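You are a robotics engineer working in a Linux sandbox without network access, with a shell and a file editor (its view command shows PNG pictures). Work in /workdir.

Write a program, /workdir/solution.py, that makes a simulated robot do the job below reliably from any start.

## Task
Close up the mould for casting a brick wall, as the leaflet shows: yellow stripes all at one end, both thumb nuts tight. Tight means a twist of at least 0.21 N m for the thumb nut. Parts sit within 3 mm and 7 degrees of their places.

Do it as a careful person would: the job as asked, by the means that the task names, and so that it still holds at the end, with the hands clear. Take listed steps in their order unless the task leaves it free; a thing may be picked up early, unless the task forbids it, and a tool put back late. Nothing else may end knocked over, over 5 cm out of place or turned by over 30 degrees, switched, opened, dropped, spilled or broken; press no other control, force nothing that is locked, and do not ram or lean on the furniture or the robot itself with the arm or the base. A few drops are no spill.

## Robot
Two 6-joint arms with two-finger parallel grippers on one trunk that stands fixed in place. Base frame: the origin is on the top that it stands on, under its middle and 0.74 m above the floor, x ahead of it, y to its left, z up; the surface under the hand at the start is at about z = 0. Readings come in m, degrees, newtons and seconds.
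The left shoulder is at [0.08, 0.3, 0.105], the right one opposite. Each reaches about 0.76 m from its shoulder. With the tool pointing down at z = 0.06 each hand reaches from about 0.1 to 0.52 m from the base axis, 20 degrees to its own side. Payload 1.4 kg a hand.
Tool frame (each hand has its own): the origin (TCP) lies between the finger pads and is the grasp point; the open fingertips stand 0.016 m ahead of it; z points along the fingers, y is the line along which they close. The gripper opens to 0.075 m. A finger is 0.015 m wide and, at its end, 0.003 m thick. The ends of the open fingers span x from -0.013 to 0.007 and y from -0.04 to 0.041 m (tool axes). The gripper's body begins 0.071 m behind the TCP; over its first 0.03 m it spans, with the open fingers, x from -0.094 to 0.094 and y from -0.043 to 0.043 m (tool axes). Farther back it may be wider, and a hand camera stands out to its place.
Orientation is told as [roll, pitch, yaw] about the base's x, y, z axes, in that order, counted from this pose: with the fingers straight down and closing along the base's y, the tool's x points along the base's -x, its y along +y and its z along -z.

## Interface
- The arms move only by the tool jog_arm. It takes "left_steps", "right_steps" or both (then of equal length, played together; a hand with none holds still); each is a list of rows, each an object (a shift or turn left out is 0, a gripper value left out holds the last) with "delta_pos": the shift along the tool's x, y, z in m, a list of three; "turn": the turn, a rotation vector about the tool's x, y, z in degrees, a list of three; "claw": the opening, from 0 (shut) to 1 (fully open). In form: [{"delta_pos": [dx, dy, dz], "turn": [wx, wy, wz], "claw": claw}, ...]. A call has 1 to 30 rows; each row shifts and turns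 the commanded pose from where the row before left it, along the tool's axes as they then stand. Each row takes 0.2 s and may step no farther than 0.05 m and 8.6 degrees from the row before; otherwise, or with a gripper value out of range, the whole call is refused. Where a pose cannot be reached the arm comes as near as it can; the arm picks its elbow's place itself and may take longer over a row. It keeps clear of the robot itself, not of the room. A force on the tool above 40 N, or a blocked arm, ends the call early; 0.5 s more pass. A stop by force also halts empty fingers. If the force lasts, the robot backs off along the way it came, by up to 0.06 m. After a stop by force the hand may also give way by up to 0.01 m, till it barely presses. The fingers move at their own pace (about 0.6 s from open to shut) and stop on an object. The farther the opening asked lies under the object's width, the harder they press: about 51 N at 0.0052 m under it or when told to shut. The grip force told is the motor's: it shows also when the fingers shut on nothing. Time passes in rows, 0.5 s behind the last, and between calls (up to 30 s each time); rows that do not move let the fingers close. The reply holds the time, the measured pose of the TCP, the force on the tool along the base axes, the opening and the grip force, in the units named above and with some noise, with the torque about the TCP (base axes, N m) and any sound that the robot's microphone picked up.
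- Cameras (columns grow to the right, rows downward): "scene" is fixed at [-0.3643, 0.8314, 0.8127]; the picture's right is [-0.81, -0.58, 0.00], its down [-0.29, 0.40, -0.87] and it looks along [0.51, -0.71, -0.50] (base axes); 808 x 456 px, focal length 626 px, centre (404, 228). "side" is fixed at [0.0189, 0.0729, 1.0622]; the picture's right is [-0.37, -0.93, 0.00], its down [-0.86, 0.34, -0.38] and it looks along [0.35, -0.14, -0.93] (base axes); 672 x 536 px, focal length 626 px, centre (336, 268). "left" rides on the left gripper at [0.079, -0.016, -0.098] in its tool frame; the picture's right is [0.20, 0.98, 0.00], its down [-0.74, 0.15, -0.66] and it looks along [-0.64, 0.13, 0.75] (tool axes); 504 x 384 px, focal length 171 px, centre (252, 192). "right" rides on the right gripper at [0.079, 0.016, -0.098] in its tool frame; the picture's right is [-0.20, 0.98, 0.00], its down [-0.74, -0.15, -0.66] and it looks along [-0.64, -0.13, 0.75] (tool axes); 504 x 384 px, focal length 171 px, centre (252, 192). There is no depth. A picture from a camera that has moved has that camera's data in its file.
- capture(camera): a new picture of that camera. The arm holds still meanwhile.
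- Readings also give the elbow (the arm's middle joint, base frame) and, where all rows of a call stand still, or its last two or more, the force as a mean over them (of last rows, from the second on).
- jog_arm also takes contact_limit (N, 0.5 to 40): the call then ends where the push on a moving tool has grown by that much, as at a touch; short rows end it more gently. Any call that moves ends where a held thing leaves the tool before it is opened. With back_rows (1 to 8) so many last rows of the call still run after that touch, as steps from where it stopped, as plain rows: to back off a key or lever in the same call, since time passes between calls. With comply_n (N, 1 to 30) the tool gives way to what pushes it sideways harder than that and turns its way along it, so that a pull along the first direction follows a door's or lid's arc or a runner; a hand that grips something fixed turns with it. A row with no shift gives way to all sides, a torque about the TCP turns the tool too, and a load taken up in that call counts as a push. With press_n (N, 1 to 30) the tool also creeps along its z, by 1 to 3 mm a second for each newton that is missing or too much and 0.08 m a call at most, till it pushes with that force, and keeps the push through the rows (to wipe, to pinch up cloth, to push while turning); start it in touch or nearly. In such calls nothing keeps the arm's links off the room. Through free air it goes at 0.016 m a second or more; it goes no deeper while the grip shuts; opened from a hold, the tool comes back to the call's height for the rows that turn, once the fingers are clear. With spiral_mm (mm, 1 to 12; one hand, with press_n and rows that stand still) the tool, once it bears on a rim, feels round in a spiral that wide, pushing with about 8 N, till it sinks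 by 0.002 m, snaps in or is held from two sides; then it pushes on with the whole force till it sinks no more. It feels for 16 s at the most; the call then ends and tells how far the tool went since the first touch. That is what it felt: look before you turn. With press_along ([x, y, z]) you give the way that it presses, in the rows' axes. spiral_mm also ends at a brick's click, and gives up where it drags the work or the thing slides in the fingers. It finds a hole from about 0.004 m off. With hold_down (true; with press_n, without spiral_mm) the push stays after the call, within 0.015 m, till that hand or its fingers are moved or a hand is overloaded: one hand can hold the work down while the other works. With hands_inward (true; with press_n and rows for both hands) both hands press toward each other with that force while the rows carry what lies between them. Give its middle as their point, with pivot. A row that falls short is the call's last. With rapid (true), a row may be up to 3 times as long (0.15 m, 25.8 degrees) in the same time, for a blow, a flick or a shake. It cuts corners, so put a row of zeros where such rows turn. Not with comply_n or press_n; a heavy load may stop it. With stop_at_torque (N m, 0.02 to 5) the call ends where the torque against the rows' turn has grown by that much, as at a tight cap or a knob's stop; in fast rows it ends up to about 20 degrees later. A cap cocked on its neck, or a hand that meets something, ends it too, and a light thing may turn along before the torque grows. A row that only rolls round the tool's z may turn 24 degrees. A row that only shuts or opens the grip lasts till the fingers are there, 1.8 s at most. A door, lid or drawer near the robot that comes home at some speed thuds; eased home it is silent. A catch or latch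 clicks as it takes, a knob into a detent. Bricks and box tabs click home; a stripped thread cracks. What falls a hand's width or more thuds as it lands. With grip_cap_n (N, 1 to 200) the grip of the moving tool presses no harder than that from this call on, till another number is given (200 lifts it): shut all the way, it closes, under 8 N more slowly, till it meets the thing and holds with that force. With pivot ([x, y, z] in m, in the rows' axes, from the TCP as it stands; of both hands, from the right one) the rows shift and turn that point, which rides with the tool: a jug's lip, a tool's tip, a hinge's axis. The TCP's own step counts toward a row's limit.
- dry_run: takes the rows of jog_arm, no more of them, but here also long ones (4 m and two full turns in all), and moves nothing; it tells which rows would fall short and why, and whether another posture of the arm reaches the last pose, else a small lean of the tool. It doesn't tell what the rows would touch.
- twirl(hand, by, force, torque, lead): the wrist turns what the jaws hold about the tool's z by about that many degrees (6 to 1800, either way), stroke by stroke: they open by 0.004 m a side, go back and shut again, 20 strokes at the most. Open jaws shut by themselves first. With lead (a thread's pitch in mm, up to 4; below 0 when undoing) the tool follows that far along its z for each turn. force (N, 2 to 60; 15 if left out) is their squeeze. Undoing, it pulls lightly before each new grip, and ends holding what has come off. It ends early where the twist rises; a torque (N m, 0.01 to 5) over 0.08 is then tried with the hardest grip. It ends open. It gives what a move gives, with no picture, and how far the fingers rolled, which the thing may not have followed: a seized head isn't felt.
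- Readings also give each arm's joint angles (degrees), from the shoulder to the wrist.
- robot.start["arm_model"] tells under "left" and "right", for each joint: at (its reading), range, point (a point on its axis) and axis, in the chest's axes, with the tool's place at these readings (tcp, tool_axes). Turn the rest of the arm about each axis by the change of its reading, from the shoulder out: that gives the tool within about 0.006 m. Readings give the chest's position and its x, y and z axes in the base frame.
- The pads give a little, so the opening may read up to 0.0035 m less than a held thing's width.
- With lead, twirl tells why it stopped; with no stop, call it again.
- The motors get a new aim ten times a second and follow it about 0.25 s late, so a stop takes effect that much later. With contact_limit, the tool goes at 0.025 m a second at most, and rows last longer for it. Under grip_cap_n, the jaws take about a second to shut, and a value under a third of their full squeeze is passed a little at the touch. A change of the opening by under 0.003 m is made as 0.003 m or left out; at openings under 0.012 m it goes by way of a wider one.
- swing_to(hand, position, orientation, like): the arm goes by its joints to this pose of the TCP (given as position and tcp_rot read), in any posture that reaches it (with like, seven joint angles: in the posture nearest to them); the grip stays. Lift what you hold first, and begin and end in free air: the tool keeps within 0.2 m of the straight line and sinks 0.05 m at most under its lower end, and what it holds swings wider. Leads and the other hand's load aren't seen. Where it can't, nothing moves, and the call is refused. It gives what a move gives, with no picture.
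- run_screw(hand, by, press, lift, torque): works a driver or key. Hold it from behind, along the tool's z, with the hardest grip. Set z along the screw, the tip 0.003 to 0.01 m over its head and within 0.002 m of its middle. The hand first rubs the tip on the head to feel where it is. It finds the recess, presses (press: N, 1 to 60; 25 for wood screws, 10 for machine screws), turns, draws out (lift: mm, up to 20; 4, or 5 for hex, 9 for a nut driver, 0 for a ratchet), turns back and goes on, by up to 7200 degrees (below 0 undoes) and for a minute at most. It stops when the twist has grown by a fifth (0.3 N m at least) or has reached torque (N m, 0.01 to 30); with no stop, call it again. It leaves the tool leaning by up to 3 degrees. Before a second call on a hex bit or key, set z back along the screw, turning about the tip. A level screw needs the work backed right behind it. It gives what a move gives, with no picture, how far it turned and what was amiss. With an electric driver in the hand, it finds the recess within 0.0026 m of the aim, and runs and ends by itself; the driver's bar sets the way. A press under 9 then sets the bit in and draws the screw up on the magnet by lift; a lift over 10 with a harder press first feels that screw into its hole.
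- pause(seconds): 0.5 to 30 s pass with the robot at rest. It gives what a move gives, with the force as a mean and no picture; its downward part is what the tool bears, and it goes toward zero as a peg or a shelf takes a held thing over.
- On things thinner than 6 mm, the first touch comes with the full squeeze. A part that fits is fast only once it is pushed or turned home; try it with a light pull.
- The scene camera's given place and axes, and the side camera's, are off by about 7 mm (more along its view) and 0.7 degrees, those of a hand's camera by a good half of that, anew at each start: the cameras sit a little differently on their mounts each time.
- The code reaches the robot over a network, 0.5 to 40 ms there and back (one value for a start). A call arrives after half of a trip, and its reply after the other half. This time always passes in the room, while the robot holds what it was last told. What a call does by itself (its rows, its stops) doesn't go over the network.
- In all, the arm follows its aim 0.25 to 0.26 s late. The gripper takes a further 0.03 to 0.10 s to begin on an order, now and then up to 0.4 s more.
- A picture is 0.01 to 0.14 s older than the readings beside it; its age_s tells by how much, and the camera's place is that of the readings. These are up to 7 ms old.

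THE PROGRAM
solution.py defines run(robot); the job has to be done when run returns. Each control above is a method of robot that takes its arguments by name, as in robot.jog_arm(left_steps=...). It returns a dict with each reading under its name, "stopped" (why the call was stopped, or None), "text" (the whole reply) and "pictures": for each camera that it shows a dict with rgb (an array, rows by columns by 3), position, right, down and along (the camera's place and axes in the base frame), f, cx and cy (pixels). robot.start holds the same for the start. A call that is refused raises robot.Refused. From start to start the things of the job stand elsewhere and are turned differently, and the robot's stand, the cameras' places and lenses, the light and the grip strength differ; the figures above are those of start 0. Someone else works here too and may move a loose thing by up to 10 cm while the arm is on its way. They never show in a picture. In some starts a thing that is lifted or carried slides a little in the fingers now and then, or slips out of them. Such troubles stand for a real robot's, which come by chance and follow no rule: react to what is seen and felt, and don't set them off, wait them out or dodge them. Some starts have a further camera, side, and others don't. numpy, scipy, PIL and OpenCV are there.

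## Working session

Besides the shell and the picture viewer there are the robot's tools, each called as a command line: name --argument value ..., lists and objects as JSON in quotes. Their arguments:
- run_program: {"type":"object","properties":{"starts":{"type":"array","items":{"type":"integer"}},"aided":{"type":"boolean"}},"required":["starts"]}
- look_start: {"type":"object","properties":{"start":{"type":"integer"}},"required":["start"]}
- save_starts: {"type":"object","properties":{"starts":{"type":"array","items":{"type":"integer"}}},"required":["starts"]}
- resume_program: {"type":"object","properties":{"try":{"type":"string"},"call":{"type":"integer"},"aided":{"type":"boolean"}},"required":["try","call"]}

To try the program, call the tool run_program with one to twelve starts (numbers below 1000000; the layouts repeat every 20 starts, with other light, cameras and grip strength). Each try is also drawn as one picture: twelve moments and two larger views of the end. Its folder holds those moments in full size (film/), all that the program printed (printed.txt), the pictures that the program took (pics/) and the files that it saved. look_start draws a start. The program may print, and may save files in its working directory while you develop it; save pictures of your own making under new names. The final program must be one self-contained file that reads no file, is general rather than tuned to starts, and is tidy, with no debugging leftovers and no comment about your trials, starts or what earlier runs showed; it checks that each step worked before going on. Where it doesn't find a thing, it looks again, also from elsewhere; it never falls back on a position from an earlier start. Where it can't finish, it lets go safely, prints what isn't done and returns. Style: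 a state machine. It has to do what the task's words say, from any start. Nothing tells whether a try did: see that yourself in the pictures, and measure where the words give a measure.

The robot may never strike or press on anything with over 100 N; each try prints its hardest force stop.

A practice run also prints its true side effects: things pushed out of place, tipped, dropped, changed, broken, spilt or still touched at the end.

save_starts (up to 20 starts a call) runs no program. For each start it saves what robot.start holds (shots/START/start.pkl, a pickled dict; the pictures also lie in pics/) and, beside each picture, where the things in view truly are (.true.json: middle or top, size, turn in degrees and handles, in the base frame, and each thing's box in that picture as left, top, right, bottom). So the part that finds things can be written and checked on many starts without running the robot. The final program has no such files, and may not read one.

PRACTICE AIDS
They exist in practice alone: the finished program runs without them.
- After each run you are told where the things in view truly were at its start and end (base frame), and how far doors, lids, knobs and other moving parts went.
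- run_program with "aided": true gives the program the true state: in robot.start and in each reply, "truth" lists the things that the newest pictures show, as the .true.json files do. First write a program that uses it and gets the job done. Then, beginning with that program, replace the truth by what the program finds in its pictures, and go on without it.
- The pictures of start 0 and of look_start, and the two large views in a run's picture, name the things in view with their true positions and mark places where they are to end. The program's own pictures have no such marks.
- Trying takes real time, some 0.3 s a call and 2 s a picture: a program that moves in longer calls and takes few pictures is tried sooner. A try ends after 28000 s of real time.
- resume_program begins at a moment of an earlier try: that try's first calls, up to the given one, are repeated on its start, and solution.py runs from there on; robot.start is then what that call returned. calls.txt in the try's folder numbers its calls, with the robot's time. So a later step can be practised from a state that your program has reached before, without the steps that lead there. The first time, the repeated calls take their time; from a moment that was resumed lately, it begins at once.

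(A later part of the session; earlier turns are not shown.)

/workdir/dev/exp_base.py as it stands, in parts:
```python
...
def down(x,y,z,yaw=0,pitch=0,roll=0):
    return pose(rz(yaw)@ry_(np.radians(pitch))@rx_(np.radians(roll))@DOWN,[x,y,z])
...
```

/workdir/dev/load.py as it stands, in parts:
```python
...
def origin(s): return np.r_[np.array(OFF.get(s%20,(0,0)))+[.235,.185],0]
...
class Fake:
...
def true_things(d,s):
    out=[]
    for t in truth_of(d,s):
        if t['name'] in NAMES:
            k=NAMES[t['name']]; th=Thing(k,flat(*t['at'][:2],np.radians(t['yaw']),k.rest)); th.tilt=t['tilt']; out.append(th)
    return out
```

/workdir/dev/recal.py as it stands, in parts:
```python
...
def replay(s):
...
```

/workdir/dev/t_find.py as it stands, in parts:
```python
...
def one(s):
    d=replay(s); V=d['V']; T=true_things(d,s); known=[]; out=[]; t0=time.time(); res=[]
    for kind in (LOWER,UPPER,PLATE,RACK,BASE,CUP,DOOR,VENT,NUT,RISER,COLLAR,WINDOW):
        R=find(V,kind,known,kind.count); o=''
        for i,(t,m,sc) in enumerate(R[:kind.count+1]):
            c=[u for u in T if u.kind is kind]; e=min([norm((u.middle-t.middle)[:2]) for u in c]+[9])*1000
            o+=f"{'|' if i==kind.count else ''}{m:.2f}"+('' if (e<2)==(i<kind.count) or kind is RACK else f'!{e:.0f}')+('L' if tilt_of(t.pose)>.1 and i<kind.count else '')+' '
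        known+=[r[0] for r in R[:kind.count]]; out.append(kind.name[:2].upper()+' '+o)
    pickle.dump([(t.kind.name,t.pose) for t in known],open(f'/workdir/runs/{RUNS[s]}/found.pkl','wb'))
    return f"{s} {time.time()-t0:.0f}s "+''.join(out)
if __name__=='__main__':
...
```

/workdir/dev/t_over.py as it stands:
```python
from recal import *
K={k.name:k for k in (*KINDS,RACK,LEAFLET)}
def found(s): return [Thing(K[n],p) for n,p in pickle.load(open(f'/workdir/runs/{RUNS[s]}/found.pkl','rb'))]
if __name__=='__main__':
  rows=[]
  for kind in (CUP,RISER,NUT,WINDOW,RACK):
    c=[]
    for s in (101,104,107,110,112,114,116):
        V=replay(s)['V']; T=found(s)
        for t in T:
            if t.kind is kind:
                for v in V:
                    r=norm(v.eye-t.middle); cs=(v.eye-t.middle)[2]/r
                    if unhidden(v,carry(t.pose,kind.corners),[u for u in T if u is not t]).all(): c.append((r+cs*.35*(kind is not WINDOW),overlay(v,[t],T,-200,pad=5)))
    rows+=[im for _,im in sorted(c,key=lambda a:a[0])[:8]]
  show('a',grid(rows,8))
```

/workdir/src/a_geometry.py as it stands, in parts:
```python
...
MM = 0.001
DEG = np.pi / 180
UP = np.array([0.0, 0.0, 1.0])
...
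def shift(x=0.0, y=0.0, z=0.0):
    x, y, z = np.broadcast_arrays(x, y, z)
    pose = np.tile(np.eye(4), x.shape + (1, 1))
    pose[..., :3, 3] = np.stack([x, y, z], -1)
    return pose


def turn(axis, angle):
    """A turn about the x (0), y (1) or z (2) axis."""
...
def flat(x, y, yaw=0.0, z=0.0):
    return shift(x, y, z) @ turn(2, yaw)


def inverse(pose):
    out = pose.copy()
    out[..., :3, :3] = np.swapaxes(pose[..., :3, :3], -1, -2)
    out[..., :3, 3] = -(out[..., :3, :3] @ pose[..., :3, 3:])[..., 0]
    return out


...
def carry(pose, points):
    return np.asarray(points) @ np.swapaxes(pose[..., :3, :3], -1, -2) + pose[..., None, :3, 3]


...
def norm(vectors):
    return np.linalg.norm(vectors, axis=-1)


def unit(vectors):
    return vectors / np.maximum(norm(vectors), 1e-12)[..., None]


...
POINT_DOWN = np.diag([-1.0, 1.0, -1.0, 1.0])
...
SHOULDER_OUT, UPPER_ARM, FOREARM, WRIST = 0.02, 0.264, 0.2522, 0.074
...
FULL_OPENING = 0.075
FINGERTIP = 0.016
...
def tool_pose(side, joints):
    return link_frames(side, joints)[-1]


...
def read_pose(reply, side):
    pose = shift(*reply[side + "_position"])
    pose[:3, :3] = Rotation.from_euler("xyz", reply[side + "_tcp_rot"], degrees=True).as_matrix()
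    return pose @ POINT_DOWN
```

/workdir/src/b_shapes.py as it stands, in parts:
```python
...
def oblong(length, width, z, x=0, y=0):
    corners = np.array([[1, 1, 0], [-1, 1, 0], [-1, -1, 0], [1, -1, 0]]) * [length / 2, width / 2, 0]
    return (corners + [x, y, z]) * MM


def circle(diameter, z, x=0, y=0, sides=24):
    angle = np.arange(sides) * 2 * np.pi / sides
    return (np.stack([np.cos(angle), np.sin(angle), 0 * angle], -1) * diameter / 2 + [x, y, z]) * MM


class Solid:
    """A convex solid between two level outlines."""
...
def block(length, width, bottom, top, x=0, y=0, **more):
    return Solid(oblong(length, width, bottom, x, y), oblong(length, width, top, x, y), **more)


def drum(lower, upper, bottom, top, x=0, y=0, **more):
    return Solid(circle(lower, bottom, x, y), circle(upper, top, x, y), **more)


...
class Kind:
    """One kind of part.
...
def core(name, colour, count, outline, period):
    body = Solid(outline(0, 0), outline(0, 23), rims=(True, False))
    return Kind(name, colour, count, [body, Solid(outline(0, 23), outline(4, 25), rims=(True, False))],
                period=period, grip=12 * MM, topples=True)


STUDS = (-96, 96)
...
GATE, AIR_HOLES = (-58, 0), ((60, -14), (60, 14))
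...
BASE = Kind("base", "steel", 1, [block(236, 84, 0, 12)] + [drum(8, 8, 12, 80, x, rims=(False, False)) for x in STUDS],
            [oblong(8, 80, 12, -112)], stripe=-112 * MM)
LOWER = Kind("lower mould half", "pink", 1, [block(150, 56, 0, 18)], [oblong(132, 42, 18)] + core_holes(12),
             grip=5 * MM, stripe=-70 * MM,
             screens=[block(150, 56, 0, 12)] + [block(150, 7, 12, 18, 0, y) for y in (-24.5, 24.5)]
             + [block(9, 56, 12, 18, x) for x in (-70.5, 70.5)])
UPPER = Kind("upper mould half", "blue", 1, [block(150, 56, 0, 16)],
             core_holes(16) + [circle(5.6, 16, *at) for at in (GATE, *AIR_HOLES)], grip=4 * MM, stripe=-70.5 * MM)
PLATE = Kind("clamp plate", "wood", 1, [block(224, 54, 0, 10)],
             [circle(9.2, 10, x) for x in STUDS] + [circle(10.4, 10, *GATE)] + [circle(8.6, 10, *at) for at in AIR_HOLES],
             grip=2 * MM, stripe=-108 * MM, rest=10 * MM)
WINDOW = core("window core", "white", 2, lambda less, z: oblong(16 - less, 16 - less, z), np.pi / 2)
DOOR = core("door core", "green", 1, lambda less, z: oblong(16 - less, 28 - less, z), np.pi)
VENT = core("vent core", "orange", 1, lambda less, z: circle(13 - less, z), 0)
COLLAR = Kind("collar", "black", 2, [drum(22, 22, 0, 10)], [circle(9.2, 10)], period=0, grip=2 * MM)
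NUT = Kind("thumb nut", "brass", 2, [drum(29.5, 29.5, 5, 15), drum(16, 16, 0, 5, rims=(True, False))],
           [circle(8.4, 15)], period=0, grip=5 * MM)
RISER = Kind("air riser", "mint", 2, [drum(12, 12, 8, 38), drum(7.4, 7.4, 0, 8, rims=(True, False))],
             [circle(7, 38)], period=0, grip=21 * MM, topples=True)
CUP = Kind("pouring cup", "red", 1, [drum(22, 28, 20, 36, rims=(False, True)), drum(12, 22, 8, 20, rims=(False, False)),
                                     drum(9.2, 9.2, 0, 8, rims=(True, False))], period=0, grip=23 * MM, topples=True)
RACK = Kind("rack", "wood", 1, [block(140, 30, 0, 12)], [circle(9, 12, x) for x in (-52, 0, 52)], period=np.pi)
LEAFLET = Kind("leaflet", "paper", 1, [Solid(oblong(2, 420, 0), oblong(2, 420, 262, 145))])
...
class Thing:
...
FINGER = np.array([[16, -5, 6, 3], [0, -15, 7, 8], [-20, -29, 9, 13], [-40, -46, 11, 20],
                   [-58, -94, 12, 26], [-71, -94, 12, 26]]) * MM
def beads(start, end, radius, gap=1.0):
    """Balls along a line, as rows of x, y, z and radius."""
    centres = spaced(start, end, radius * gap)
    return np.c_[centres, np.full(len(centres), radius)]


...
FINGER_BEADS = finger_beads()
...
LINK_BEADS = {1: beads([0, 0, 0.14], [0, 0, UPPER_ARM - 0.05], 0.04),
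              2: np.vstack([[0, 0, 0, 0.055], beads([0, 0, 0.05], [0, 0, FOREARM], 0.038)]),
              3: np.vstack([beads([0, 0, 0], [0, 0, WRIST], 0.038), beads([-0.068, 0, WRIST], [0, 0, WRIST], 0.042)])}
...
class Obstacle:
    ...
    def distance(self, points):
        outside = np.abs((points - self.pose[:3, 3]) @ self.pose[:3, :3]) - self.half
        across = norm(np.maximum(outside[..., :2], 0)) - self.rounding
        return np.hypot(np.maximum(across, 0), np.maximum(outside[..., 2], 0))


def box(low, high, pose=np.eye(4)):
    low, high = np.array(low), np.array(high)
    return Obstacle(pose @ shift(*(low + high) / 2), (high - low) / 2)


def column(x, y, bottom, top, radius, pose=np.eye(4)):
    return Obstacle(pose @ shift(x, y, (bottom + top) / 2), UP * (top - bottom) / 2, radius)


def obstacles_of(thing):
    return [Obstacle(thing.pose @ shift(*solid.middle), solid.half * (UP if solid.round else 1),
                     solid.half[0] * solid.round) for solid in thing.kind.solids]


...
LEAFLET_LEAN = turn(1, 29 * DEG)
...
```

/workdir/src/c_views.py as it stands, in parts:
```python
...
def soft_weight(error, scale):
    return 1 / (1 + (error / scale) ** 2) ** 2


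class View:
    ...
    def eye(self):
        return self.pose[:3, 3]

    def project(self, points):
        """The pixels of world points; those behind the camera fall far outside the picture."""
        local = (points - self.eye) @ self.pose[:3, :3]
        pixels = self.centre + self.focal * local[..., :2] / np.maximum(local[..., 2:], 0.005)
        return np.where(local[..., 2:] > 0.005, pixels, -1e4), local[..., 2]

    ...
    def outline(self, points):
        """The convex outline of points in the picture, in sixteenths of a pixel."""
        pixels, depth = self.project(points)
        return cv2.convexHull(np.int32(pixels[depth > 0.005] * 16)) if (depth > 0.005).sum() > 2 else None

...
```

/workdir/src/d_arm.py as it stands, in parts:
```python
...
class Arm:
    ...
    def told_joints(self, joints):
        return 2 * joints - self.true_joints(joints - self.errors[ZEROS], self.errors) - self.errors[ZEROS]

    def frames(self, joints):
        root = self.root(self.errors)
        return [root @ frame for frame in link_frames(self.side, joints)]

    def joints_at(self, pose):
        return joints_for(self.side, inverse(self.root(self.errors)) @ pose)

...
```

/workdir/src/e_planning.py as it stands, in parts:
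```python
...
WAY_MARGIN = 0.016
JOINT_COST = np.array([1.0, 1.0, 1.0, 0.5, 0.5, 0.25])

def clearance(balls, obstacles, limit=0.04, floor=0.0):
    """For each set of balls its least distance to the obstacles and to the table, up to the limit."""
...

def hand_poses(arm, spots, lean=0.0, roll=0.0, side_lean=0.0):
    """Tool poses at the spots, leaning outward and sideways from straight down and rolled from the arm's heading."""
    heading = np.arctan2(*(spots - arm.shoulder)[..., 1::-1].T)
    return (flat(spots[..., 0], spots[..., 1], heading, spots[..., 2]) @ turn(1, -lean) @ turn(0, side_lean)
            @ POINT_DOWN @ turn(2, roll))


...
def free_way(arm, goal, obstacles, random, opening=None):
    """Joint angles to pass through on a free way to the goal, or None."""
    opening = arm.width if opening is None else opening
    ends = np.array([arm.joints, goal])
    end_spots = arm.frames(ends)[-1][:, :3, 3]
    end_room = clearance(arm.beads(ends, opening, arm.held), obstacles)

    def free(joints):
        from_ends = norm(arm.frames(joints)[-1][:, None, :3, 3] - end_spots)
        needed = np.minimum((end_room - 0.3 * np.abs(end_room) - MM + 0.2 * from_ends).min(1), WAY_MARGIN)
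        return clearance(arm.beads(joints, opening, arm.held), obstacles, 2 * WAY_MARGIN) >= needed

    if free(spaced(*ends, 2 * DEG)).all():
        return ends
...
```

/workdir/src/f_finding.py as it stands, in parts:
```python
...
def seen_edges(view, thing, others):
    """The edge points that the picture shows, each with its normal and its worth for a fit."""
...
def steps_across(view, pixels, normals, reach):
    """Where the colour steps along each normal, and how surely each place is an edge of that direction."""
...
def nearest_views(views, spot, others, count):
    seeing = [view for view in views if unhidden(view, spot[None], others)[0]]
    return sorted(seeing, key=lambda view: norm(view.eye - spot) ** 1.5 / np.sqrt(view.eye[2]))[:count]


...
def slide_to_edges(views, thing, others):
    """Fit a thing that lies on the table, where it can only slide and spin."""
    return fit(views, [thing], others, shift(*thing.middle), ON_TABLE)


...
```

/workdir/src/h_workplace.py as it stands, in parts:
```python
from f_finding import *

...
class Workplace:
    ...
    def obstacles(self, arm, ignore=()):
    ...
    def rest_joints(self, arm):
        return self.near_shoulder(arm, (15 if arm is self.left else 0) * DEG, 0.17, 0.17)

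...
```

View /workdir/v/a.png

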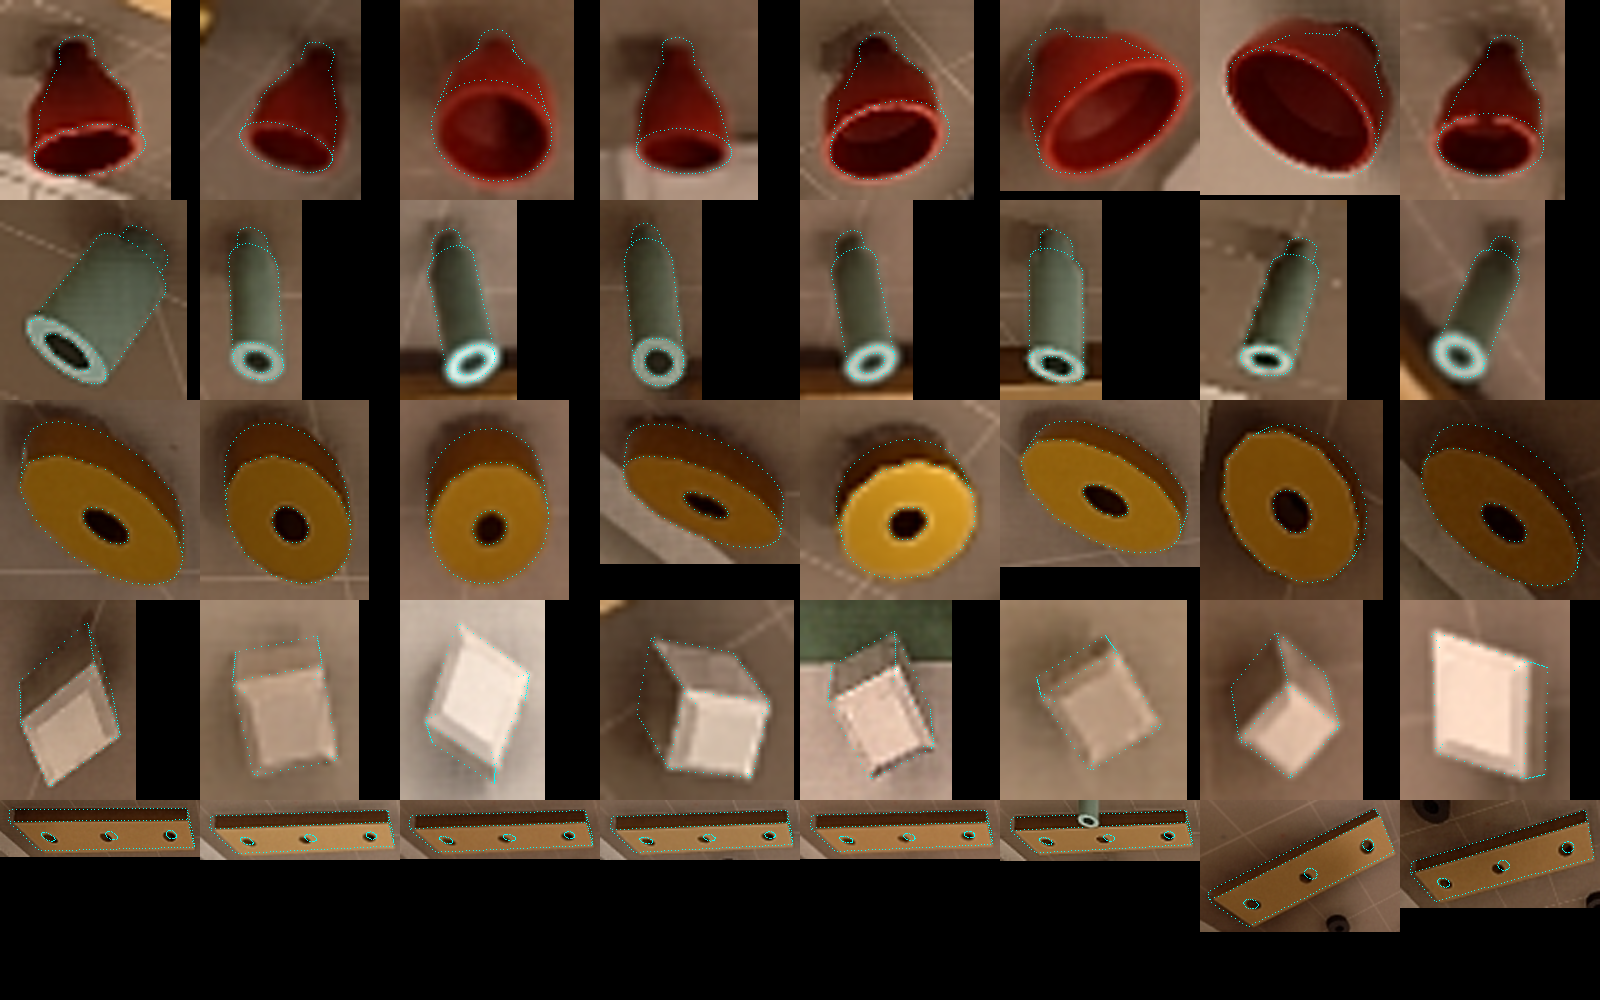

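```bash
cd /workdir/dev; export OMP_NUM_THREADS=1 OPENBLAS_NUM_THREADS=1; cat > t_shape.py <<'E'
from t_over import *
from multiprocessing import Pool
M={CUP:(lambda d,z1,z0,db,ds,di:Kind('c','red',1,[drum(d,d,z1,36,rims=(False,True)),drum(db,d,z0,z1,rims=(False,False)),drum(ds,ds,0,z0,rims=(True,False))],[circle(di,36)]),[28,23,8,12,9.2,25]),
 RISER:(lambda d,z0,ds,di,h:Kind('c','red',1,[drum(d,d,z0,h),drum(ds,ds,0,z0,rims=(True,False))],[circle(di,h)]),[12,8,7.4,7,38]),
 NUT:(lambda d,z0,di,h:Kind('c','red',1,[drum(d,d,z0,h)],[circle(di,h)]),[29.5,5,8.4,15]),
 COLLAR:(lambda d,z0,di,h:Kind('c','red',1,[drum(d,d,z0,h)],[circle(di,h)]),[22,0,9.2,10]),
 DOOR:(lambda a,b,z,c,z0:Kind('c','red',1,[block(a,b,z0,z,rims=(True,False)),Solid(oblong(a,b,z),oblong(a-c,b-c,25))]),[16,28,23,4,0]),
 VENT:(lambda a,z,c,z0:Kind('c','red',1,[drum(a,a,z0,z,rims=(True,False)),drum(a,a-c,z,25)]),[13,23,4,0]),
 RACK:(lambda a,b,z:Kind('c','red',1,[block(a,b,0,z)]),[140,30,12]),
 BASE:(lambda a,b,z,d,x,ra,rb,sx,sw,sl:Kind('c','red',1,[block(a,b,0,z)]+[drum(d,d,12,80,s*x,rims=(False,False)) for s in(-1,1)],[oblong(ra,rb,z),oblong(sw,sl,z,sx)]),[236,84,12,8,96,151.2,57.2,-112,8,80]),
 LOWER:(lambda a,b,z,ca,cb,zf,c:Kind('c','red',1,[block(a,b,0,z)],[oblong(ca,cb,z),oblong(16+c,16+c,zf,-36,4),oblong(16+c,16+c,zf,20,4),oblong(16+c,28+c,zf,-8,-3),circle(13+c,zf,43,6)],screens=LOWER.screens),[150,56,18,132,42,12,1.2]),
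 UPPER:(lambda a,b,z,c,d:Kind('c','red',1,[block(a,b,0,z)],[oblong(16+c,16+c,z,-36,4),oblong(16+c,16+c,z,20,4),oblong(16+c,28+c,z,-8,-3),circle(13+c,z,43,6)]+[circle(d,z,*at) for at in(GATE,*AIR_HOLES)]),[150,56,16,1.2,5.6]),
 PLATE:(lambda a,b,z,d1,d2,d3:Kind('c','red',1,[block(a,b,0,z)],[circle(d1,z,x) for x in STUDS]+[circle(d2,z,*GATE)]+[circle(d3,z,*at) for at in AIR_HOLES]),[224,54,10,9.2,10.4,8.6])}
ks=list(M)
def one(i):
    kind=ks[i]; make,x=M[kind]; x=np.array(x,float); S=[]
    for s in (101,104,107,110,112,114):
        V=replay(s)['V']; T=found(s)
        for t in T:
            if t.kind is kind:
                o=[u for u in T if u is not t and norm(u.middle-t.middle)<.2]; vs=nearest_views(V,t.middle,o,5); S.append((vs,t,o))
                for v in vs: v.gradient
    def obj(x):
        k=make(*x); tot=0;n=0
        for vs,t,o in S:
            for v in vs:
                P,N,w=seen_edges(v,Thing(k,t.pose),o)
                if len(P): pl,su=steps_across(v,v.project(P)[0],N,2); tot+=((su*soft_weight(pl,1.)).max(1)*w).sum(); n+=w.sum()
        return tot/n
    for it,st in enumerate((1.,.5,.25,.25)):
        k=make(*x)
        for vs,t,o in S: t.kind=k; slide_to_edges(vs,t,o)
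        for j in range(len(x)):
            D=np.arange(-2,3)*st; f=[obj(x+np.eye(len(x))[j]*d) for d in D]; a,b,c=np.polyfit(D,f,2); x[j]+=np.clip(-b/2/a,D[0],D[-1]) if a<0 else D[np.argmax(f)]
    return kind.name,x,obj(x)
cv2.setNumThreads(1)
for r in Pool(2).imap(one,range(len(ks))): print(*r,flush=True)
E
time python3 t_shape.py
```

```text
pouring cup [24.57 19.9   4.75 11.99  7.93 24.51] 0.77405796567756
air riser [12.53  8.67  7.35  6.19 37.87] 0.6368381171695869
thumb nut [29.5   4.07  7.74 14.75] 0.7905278037334401
collar [21.83  0.56  8.75  9.76] 0.8209761736427306
door core [15.59 27.61 21.77  4.07  1.21] 0.6606032597956356
vent core [12.52 22.05  4.42  1.5 ] 0.8141880976618868
rack [139.09  31.86  13.86] 0.7887206378052053
base [ 236.05   83.94   11.7     7.44   96.    152.09   58.03 -112.75    9.39   80.13] 0.7209033743681933
lower mould half [150.03  56.17  17.84 131.96  41.82  10.    -0.8 ] 0.8161462990281884
upper mould half [150.    56.18  15.82   0.86   4.89] 0.8944637876465789
clamp plate [224.14  54.24   9.77   8.55   9.59   7.79] 0.8391219761345784
real	0m58.383s
user	1m49.936s
sys	0m0.873s
```

```bash
cd /workdir; python3 - <<'E'
s=open('src/b_shapes.py').read()
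a=s.index('CUP = Kind('); b=s.index('RACK = Kind(')
s=s[:a]+'''CUP = Kind("pouring cup", "red", 1, [drum(28, 28, 23, 36, rims=(False, True)), drum(12, 28, 7, 23, rims=(False, False)),
                                     drum(9, 9, 0, 7, rims=(True, False))], [circle(25, 36)],
           period=0, grip=22 * MM, topples=True)
'''+s[b:]
s=s.replace('[block(140, 30, 0, 12)], [circle(9, 12, x) for x in (-52, 0, 52)], period','[block(139, 32, 0, 14)], period')
s=s.replace("[drum(29.5, 29.5, 5, 15), drum(16, 16, 0, 5, rims=(True, False))]","[drum(29.5, 29.5, 4, 15), drum(16, 16, 0, 4, rims=(True, False))]").replace("[circle(8.4, 15)]","[circle(8.2, 15)]").replace("[circle(7, 38)]","[circle(6.6, 38)]")
s=s.replace("Solid(outline(0, 0), outline(0, 23), rims","Solid(outline(0, 0), outline(0, 22), rims").replace("Solid(outline(0, 23), outline(4, 25)","Solid(outline(0, 22), outline(4, 25)")
s=s.replace('''def obstacles_of(thing):
''','''def obstacles_of(thing):
    if thing.kind is LEAFLET:
        return [box([-0.003, -0.213, 0], [0.03, 0.213, 0.303], thing.pose @ LEAFLET_LEAN)]
''')
open('src/b_shapes.py','w').write(s)

s=open('src/e_planning.py').read()
s=s.replace('''def hand_poses(''','''def arm_clearance(arm, joints, balls, obstacles, limit=0.04):
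    """The clearance of balls on the arm from the obstacles, and of those on the hand from the arm's own upper arm."""
    on_hand = carry(inverse(arm.frames(joints)[1]), balls[..., :-LINK_COUNT, :3])
    own = (UPPER_ARM_SHAPE.distance(on_hand) - balls[..., :-LINK_COUNT, 3]).min(-1)
    return np.minimum(own, clearance(balls, obstacles, limit))


def hand_poses(''')
s=s.replace("end_room = clearance(arm.beads(ends, opening, arm.held), obstacles)","end_room = arm_clearance(arm, ends, arm.beads(ends, opening, arm.held), obstacles)")
s=s.replace("return clearance(arm.beads(joints, opening, arm.held), obstacles, 2 * WAY_MARGIN) >= needed","return arm_clearance(arm, joints, arm.beads(joints, opening, arm.held), obstacles, WAY_MARGIN) >= needed")
s=s.replace("JOINT_COST =","LINK_COUNT = sum(len(balls) for balls in LINK_BEADS.values())\nUPPER_ARM_SHAPE = column(0, 0, -0.04, UPPER_ARM, 0.045)\nJOINT_COST =")
open('src/e_planning.py','w').write(s)
E
cat > src/g_grasps.py <<'E'
from f_finding import *


# ---------------------------------------------------------------------------
# Choosing how to hold a part, so that it can be both taken and put down.
# ---------------------------------------------------------------------------

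TIP_CORNERS = np.array([[x, 0, FINGERTIP] for x in FINGER[0, 1:3]])
TIP_COUNT = int((FINGER_BEADS[:, 2] > -0.015).sum())
TIP_FLOOR = 1.5 * MM
TAKING_GAP, LEAVING_GAP, BACK_OFF = 7 * MM, 3.5 * MM, 0.03


@dataclass
class Grasp:
    """The tool's pose in the part's frame, and the part's width between the fingers."""
    pose: np.ndarray
    width: float
    cost: float

    def opening(self, gap):
        return min(self.width + 2 * gap, FULL_OPENING)


def grasps_of(kind):
    large = kind.radius > 0.05
    covered = min(kind.size[2] - kind.grip, 0.014)
    azimuths = {np.pi: (0, np.pi / 2), 2 * np.pi: (0, np.pi)}.get(kind.period, (0,))
    leans = np.arange(-37.5, 38, 7.5) if large else np.arange(-82.5, 83, 7.5)
    grasps = []
    for azimuth, lean, along in itertools.product(azimuths, leans * DEG, (0, -0.02, 0.02, -0.04, 0.04)[:5 if large else 1]):
        pose = flat(along, 0, azimuth, kind.grip + covered / 2) @ turn(1, lean) @ POINT_DOWN
        pose = pose @ shift(MM, 0, covered / 2 - FINGERTIP)
        pose[2, 3] += max(kind.grip - 3 * MM * (kind.grip > 0.01) - carry(pose, TIP_CORNERS)[:, 2].min(), 0)
        grasps.append(Grasp(pose, np.ptp(kind.corners @ pose[:3, 1]), (lean / 0.5) ** 2 + (along / 0.03) ** 2))
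    return grasps


def alike(kind, pose):
    """The poses in which the thing looks just as it does in this one."""
    return pose @ turn(2, np.arange(0, 2 * np.pi - 1e-6, kind.period or 10 * DEG))


def above_table(tools):
    low = carry(tools, TIP_CORNERS)[..., 2].min(-1)
    return shift(z=np.maximum(TIP_FLOOR - low, 0)) @ tools


def backed_off(tools, distance=BACK_OFF):
    return shift(*np.moveaxis(unit(UP - tools[..., :3, 2]) * distance, -1, 0)) @ tools


def stance_costs(arm, stops, opening, obstacles):
    """How awkward it is for the hand to pass through each column of tool poses; inf where it cannot."""
    joints = arm.joints_at(stops)
    room = arm.room(joints).min(0)
    costs = np.full(len(room), np.inf)
    able = (room > 2.5 * DEG) & (np.abs(stops[0, :, 2, 1]) < 0.45)
    if able.any():
        joints = joints[:, able]
        balls = arm.beads(joints, opening)
        tips = np.r_[:TIP_COUNT, len(FINGER_BEADS):len(FINGER_BEADS) + TIP_COUNT]
        at_tips = clearance(balls[..., tips, :] + [0, 0, 4 * MM, 0], obstacles, 6 * MM).min(0)
        elsewhere = arm_clearance(arm, joints, np.delete(balls, tips, -2), obstacles, 0.025).min(0)
        cost = (3 * (1 - at_tips / (6 * MM)) ** 2 + 4 * (1 - elsewhere / 0.025) ** 4
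                + np.maximum(1 - room[able] / (15 * DEG), 0) ** 2 + 0.2 * (joints[0, :, 5] / 2) ** 2)
        costs[able] = np.where((at_tips > 1.5 * MM) & (elsewhere > 3 * MM), cost, np.inf)
    return costs


def best_stances(arm, grasps, poses, obstacles, gap, rise=None):
    """For each grasp the least cost of holding a part at one of the poses, and the tool's pose for it.

    With a rise the hand also has to come straight down from that height.
    """
    tools = above_table(poses[:, None] @ np.array([grasp.pose for grasp in grasps]))
    costs = np.full(tools.shape[:2], np.inf)
    level = np.abs(tools[..., 2, 1]) < 0.08
    widths = np.round([grasp.opening(gap) for grasp in grasps], 4)
    for opening in np.unique(widths):
        chosen = level & (widths == opening)
        stops = [backed_off(tools[chosen], distance) for distance in (0, BACK_OFF / 2, BACK_OFF)]
        if rise:
            stops += [shift(z=height) @ tools[chosen] for height in (rise / 2, rise)]
        costs[chosen] = stance_costs(arm, np.array(stops), opening, obstacles)
    best = costs.argmin(0), np.arange(len(grasps))
    return costs[best], tools[best]
E
cat > dev/t_plan.py <<'E'
from t_over import *
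SEATS=[(LOWER,(0,0,10),12),(WINDOW,(-36,4,19),12),(VENT,(43,6,19),12),(WINDOW,(20,4,19),12),(DOOR,(-8,-3,19),12),(UPPER,(0,0,28),22),(PLATE,(0,0,44),42),(COLLAR,(96,0,54),32),(COLLAR,(-96,0,54),32),(NUT,(96,0,64),22),(NUT,(-96,0,64),22),(RISER,(60,14,46),14),(RISER,(60,-14,46),14),(CUP,(-58,0,46),14)]
def one(s):
    d=replay(s); w=Workplace(Fake(s)); w.left,w.right=w.arms=d['A']['left'],d['A']['right']
    T=[t for t in true_things(d,s)]; F=found(s)
    for t in T:
        if t.tilt: t.pose=[f for f in F if f.kind is CUP][0].pose
    w.things=T+[f for f in F if f.kind is RACK]+[Thing(LEAFLET,shift(.295,-.3))]; w.unknown=[]
    for a in w.arms:
        P=tool_pose(a.side,a.told_joints(w.rest_joints(a))); a.reply=dict(a.reply); a.reply[a.side+'_position']=P[:3,3]; a.reply[a.side+'_tcp_rot']=Rotation.from_matrix((P@POINT_DOWN)[:3,:3]).as_euler('xyz',degrees=True)
    w.right.stand=shift(*-origin(s))@w.right.stand*0+w.right.stand
    base=[t for t in T if t.kind is BASE][0]; done=[]; out=[]; t0=time.time()
    for kind,at,rise in SEATS:
        c=[t for t in T if t.kind is kind and t not in done]
        if not c: out.append('missing'); continue
        t=c[0]; G=grasps_of(kind); seat=base.pose@shift(*np.array(at)*MM); o=''; src=[];dst=[]
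        for a in w.arms:
            ob=[x for x in w.obstacles(a,[t])]
            src.append(best_stances(a,G,alike(kind,t.pose),ob,TAKING_GAP)[0]); dst.append(best_stances(a,G,alike(kind,seat),ob,LEAVING_GAP,rise*MM)[0])
        gc=np.array([g.cost for g in G]); tot=np.array(src)+dst+gc
        if np.isfinite(tot.min()): o='LR'[tot.min(1).argmin()]+'%.1f'%tot.min()
        else: o='*%.1f/%.1f*'%((src+gc).min(),(dst+gc).min())
        out.append(kind.name[:2]+':'+o); t.pose=seat; done.append(t)
    return f'{s} {time.time()-t0:.0f}s '+' '.join(out)
if __name__=='__main__':
    from multiprocessing import Pool
    for r in Pool(2).imap(one,[int(a) for a in sys.argv[1:]] or sorted(RUNS)): print(r,flush=True)
E
sed -i 's/from f_finding/from g_grasps/' src/h_workplace.py; cd dev; export OMP_NUM_THREADS=1 OPENBLAS_NUM_THREADS=1; python3 t_plan.py
```

```text
100 4s lo:R0.3 wi:L1.3 ve:L0.8 wi:R0.3 do:R0.1 up:R1.2 cl:R0.1 co:R0.2 co:R0.3 th:R0.0 th:R0.8 ai:R0.0 ai:R0.1 po:R0.2
101 3s lo:R0.5 wi:R0.0 ve:L0.6 wi:R2.6 do:R0.3 up:L0.3 cl:R0.2 co:R0.3 co:R0.5 th:R0.1 th:R0.4 ai:R0.1 ai:R0.1 po:R0.6
102 2s lo:R0.7 wi:R0.0 ve:R0.0 wi:R0.1 do:R0.1 up:R0.2 cl:R0.2 co:R0.6 co:R1.2 th:R0.1 th:R1.2 ai:R0.0 ai:R0.1 po:R0.7
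103 3s lo:R0.2 wi:R0.4 ve:R0.1 wi:R0.1 do:R0.2 up:R0.2 cl:R0.2 co:R0.3 co:R0.2 th:R0.0 th:R0.0 ai:R0.1 ai:R2.8 po:R0.3
104 3s lo:L0.4 wi:R0.0 ve:R0.0 wi:R0.0 do:R0.2 up:R2.4 cl:R0.1 co:R0.2 co:R0.3 th:R0.0 th:R0.2 ai:R0.0 ai:R0.4 po:R0.1
107 3s lo:R0.0 wi:R0.1 ve:R0.0 wi:R0.2 do:R0.5 up:R0.7 cl:R0.3 co:R0.3 co:R0.2 th:R0.1 th:R0.4 ai:R0.2 ai:R0.1 po:R0.1
108 3s lo:R0.5 wi:R0.1 ve:L0.2 wi:L4.7 do:R0.1 up:L1.4 cl:R0.1 co:R0.2 co:R0.2 th:R0.1 th:R0.0 ai:R0.2 ai:R0.1 po:R0.0
109 3s lo:R0.1 wi:R0.1 ve:R0.0 wi:R0.0 do:R0.1 up:R0.6 cl:R0.1 co:R0.2 co:R0.3 th:R0.3 th:R0.1 ai:R1.0 ai:R0.2 po:*6.9/0.0*
110 4s lo:R0.8 wi:R0.3 ve:L0.6 wi:R0.2 do:R0.2 up:L0.5 cl:R0.2 co:R0.3 co:R0.2 th:R0.1 th:R0.0 ai:R0.2 ai:R0.6 po:R0.1
112 4s lo:*0.9/0.0* wi:L0.0 ve:L0.1 wi:R0.0 do:L2.8 up:L0.0 cl:R0.1 co:R0.3 co:R0.3 th:R0.1 th:R0.1 ai:R0.1 ai:R0.2 po:R0.1
113 3s lo:R0.2 wi:R0.3 ve:R0.1 wi:R0.7 do:R1.4 up:R0.1 cl:R0.1 co:R0.3 co:R0.2 th:R0.0 th:R0.2 ai:R1.3 ai:R0.3 po:R0.1
114 4s lo:R0.1 wi:L0.8 ve:R0.0 wi:R0.1 do:R1.8 up:L0.4 cl:R0.1 co:R0.2 co:R0.6 th:R0.0 th:R0.1 ai:R0.0 ai:R0.2 po:R0.1
116 4s lo:R0.2 wi:L0.1 ve:L0.7 wi:R0.1 do:L1.7 up:R0.3 cl:R0.1 co:R0.3 co:R0.3 th:R0.0 th:R0.1 ai:R1.0 ai:R0.1 po:R0.0
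118 3s lo:L0.4 wi:L0.2 ve:R0.0 wi:R0.1 do:L1.9 up:L0.3 cl:R0.1 co:R0.9 co:R0.4 th:R0.0 th:R0.1 ai:R0.0 ai:R0.2 po:R0.1
119 3s lo:R0.1 wi:R0.1 ve:R0.0 wi:R0.2 do:R0.2 up:*2.2/0.1* cl:R0.8 co:R0.2 co:R0.3 th:R0.6 th:R1.3 ai:R0.2 ai:R0.2 po:R0.1
```

```bash
cd /workdir; ls; wc -l src/* dev/*; cat build.py; cat src/a_geometry.py
```

```text
build.py
dev
mont.py
pics
runs
shots
solution.py
src
start0
truth.py
up.py
v
      0 src/__pycache__
    151 src/a_geometry.py
    263 src/b_shapes.py
    217 src/c_views.py
    197 src/d_arm.py
    102 src/e_planning.py
    269 src/f_finding.py
     87 src/g_grasps.py
    110 src/h_workplace.py
     32 dev/cal1.py
     28 dev/cal2.py
     19 dev/cal3.py
     18 dev/cal4.py
     24 dev/crops.py
     18 dev/e1.py
      8 dev/e2.py
     32 dev/e3.py
     17 dev/e4.py
     44 dev/exp_base.py
     19 dev/fing.py
     70 dev/grid.py
     50 dev/kin.py
     25 dev/layouts.py
     46 dev/load.py
     13 dev/m2.py
     28 dev/mock.py
     30 dev/recal.py
     21 dev/room.py
     13 dev/room2.py
     15 dev/t_find.py
     16 dev/t_over.py
     27 dev/t_plan.py
     37 dev/t_shape.py
     16 dev/tools.py
     31 dev/views.py
     21 dev/wrap.py
      9 dev/x_survey.py
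   2123 total
import sys,glob,re
parts=[]
for f in sorted(glob.glob('/workdir/src/[a-z]_*.py')):
    parts.append(re.sub(r'^from [a-z]_\w+ import \*\n','',open(f).read(),flags=re.M).strip('\n'))
for f in sys.argv[1:]:
    parts.append(open(f'/workdir/dev/{f}.py').read())
open('/workdir/solution.py','w').write('\n\n\n'.join(parts)+'\n')
import itertools
from dataclasses import dataclass, field
from functools import cached_property

import cv2
import numpy as np
from scipy.sparse.csgraph import dijkstra
from scipy.spatial import cKDTree
from scipy.spatial.transform import Rotation

MM = 0.001
DEG = np.pi / 180
UP = np.array([0.0, 0.0, 1.0])


# ---------------------------------------------------------------------------
# Rigid motions. All helpers take single poses or stacks of them.
# ---------------------------------------------------------------------------

def shift(x=0.0, y=0.0, z=0.0):
    x, y, z = np.broadcast_arrays(x, y, z)
    pose = np.tile(np.eye(4), x.shape + (1, 1))
    pose[..., :3, 3] = np.stack([x, y, z], -1)
    return pose


def turn(axis, angle):
    """A turn about the x (0), y (1) or z (2) axis."""
    angle = np.asarray(angle, float)
    i, j = (axis + 1) % 3, (axis + 2) % 3
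    pose = np.tile(np.eye(4), angle.shape + (1, 1))
    pose[..., i, i] = pose[..., j, j] = np.cos(angle)
    pose[..., j, i] = np.sin(angle)
    pose[..., i, j] = -np.sin(angle)
    return pose


def flat(x, y, yaw=0.0, z=0.0):
    return shift(x, y, z) @ turn(2, yaw)


def inverse(pose):
    out = pose.copy()
    out[..., :3, :3] = np.swapaxes(pose[..., :3, :3], -1, -2)
    out[..., :3, 3] = -(out[..., :3, :3] @ pose[..., :3, 3:])[..., 0]
    return out


def motion(step):
    """The pose given by a shift and a rotation vector."""
    step = np.asarray(step, float)
    pose = shift(step[..., 0], step[..., 1], step[..., 2])
    pose[..., :3, :3] = Rotation.from_rotvec(step[..., 3:]).as_matrix()
    return pose


def step_of(pose):
    return np.concatenate([pose[..., :3, 3], Rotation.from_matrix(pose[..., :3, :3]).as_rotvec()], -1)


def carry(pose, points):
    return np.asarray(points) @ np.swapaxes(pose[..., :3, :3], -1, -2) + pose[..., None, :3, 3]


def between(start, end, shares):
    return start @ motion(np.multiply.outer(shares, step_of(inverse(start) @ end)))


def yaw_of(pose):
    return np.arctan2(pose[..., 1, 0], pose[..., 0, 0])


def tilt_of(pose):
    return np.arccos(np.clip(pose[..., 2, 2], -1, 1))


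def wrap(angle, period=2 * np.pi):
    return (angle + period / 2) % period - period / 2


def norm(vectors):
    return np.linalg.norm(vectors, axis=-1)


def unit(vectors):
    return vectors / np.maximum(norm(vectors), 1e-12)[..., None]


def spaced(start, end, gap):
    start, end = np.asarray(start, float), np.asarray(end, float)
    return np.linspace(start, end, int(np.ceil(np.linalg.norm(end - start) / gap)) + 1)


# ---------------------------------------------------------------------------
# Arm kinematics. Joint angles are signed as on the right arm.
# ---------------------------------------------------------------------------

POINT_DOWN = np.diag([-1.0, 1.0, -1.0, 1.0])
SHOULDER = {"left": np.array([0.06, 0.3, 0.105]), "right": np.array([0.06, -0.3, 0.105])}
SHOULDER_OUT, UPPER_ARM, FOREARM, WRIST = 0.02, 0.264, 0.2522, 0.074
ELBOW_ZERO = -13.76 * DEG
WRIST_IN_TOOL = np.array([-0.044, 0.0, -0.1663])
JOINT_RANGE = np.array([[-148, 148], [-88, 118], [2, 175], [-88, 88], [2, 178], [-118, 118]]) * DEG
FULL_OPENING = 0.075
FINGERTIP = 0.016


def link_frames(side, joints):
    """The frames after each of the six joints, and last the tool's."""
    q = np.moveaxis(np.asarray(joints), -1, 0)
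    turret = shift(*SHOULDER[side]) @ turn(2, q[0])
    upper = turret @ shift(SHOULDER_OUT) @ turn(1, q[1])
    fore = upper @ shift(z=UPPER_ARM) @ turn(1, q[2] + ELBOW_ZERO)
    wrist = fore @ shift(z=FOREARM) @ turn(1, q[3] - ELBOW_ZERO)
    swivel = wrist @ shift(z=WRIST) @ turn(0, q[4] - np.pi / 2)
    roll = swivel @ turn(2, q[5])
    return turret, upper, fore, wrist, swivel, roll, roll @ shift(*-WRIST_IN_TOOL)


def tool_pose(side, joints):
    return link_frames(side, joints)[-1]


def joints_for(side, pose):
    """The joint angles for a tool pose; NaN where the arm is too short."""
    wrist = pose[..., :3, 3] + pose[..., :3, :3] @ WRIST_IN_TOOL - SHOULDER[side]
    heading = np.arctan2(wrist[..., 1], wrist[..., 0])
    local = turn(2, -heading) @ pose
    swivel = -np.arcsin(np.clip(local[..., 1, 2], -1, 1))
    pitch = np.arctan2(local[..., 0, 2], local[..., 2, 2]) % (2 * np.pi)
    roll = yaw_of(turn(0, -swivel) @ turn(1, -pitch) @ local)
    out = norm(wrist[..., :2]) - SHOULDER_OUT - WRIST * np.sin(pitch)
    up = wrist[..., 2] - WRIST * np.cos(pitch)
    cosine = (out ** 2 + up ** 2 - UPPER_ARM ** 2 - FOREARM ** 2) / (2 * UPPER_ARM * FOREARM)
    bend = np.arccos(np.where(np.abs(cosine) <= 1, cosine, np.nan))
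    lift = np.arctan2(out, up) - np.arctan2(FOREARM * np.sin(bend), UPPER_ARM + FOREARM * cosine)
    elbow = bend - ELBOW_ZERO
    return np.stack([heading, lift, elbow, pitch - lift - elbow, swivel + np.pi / 2, roll], -1)


def joint_room(joints):
    """How far the nearest joint is from its stop or from a stretched elbow."""
    room = np.minimum(joints - JOINT_RANGE[:, 0], JOINT_RANGE[:, 1] - joints).min(-1)
    room = np.minimum(room, joints[..., 2] + ELBOW_ZERO - 10 * DEG)
    return np.nan_to_num(room, nan=-1.0)


def read_pose(reply, side):
    pose = shift(*reply[side + "_position"])
    pose[:3, :3] = Rotation.from_euler("xyz", reply[side + "_tcp_rot"], degrees=True).as_matrix()
    return pose @ POINT_DOWNwc: src/__pycache__: Is a directory
```

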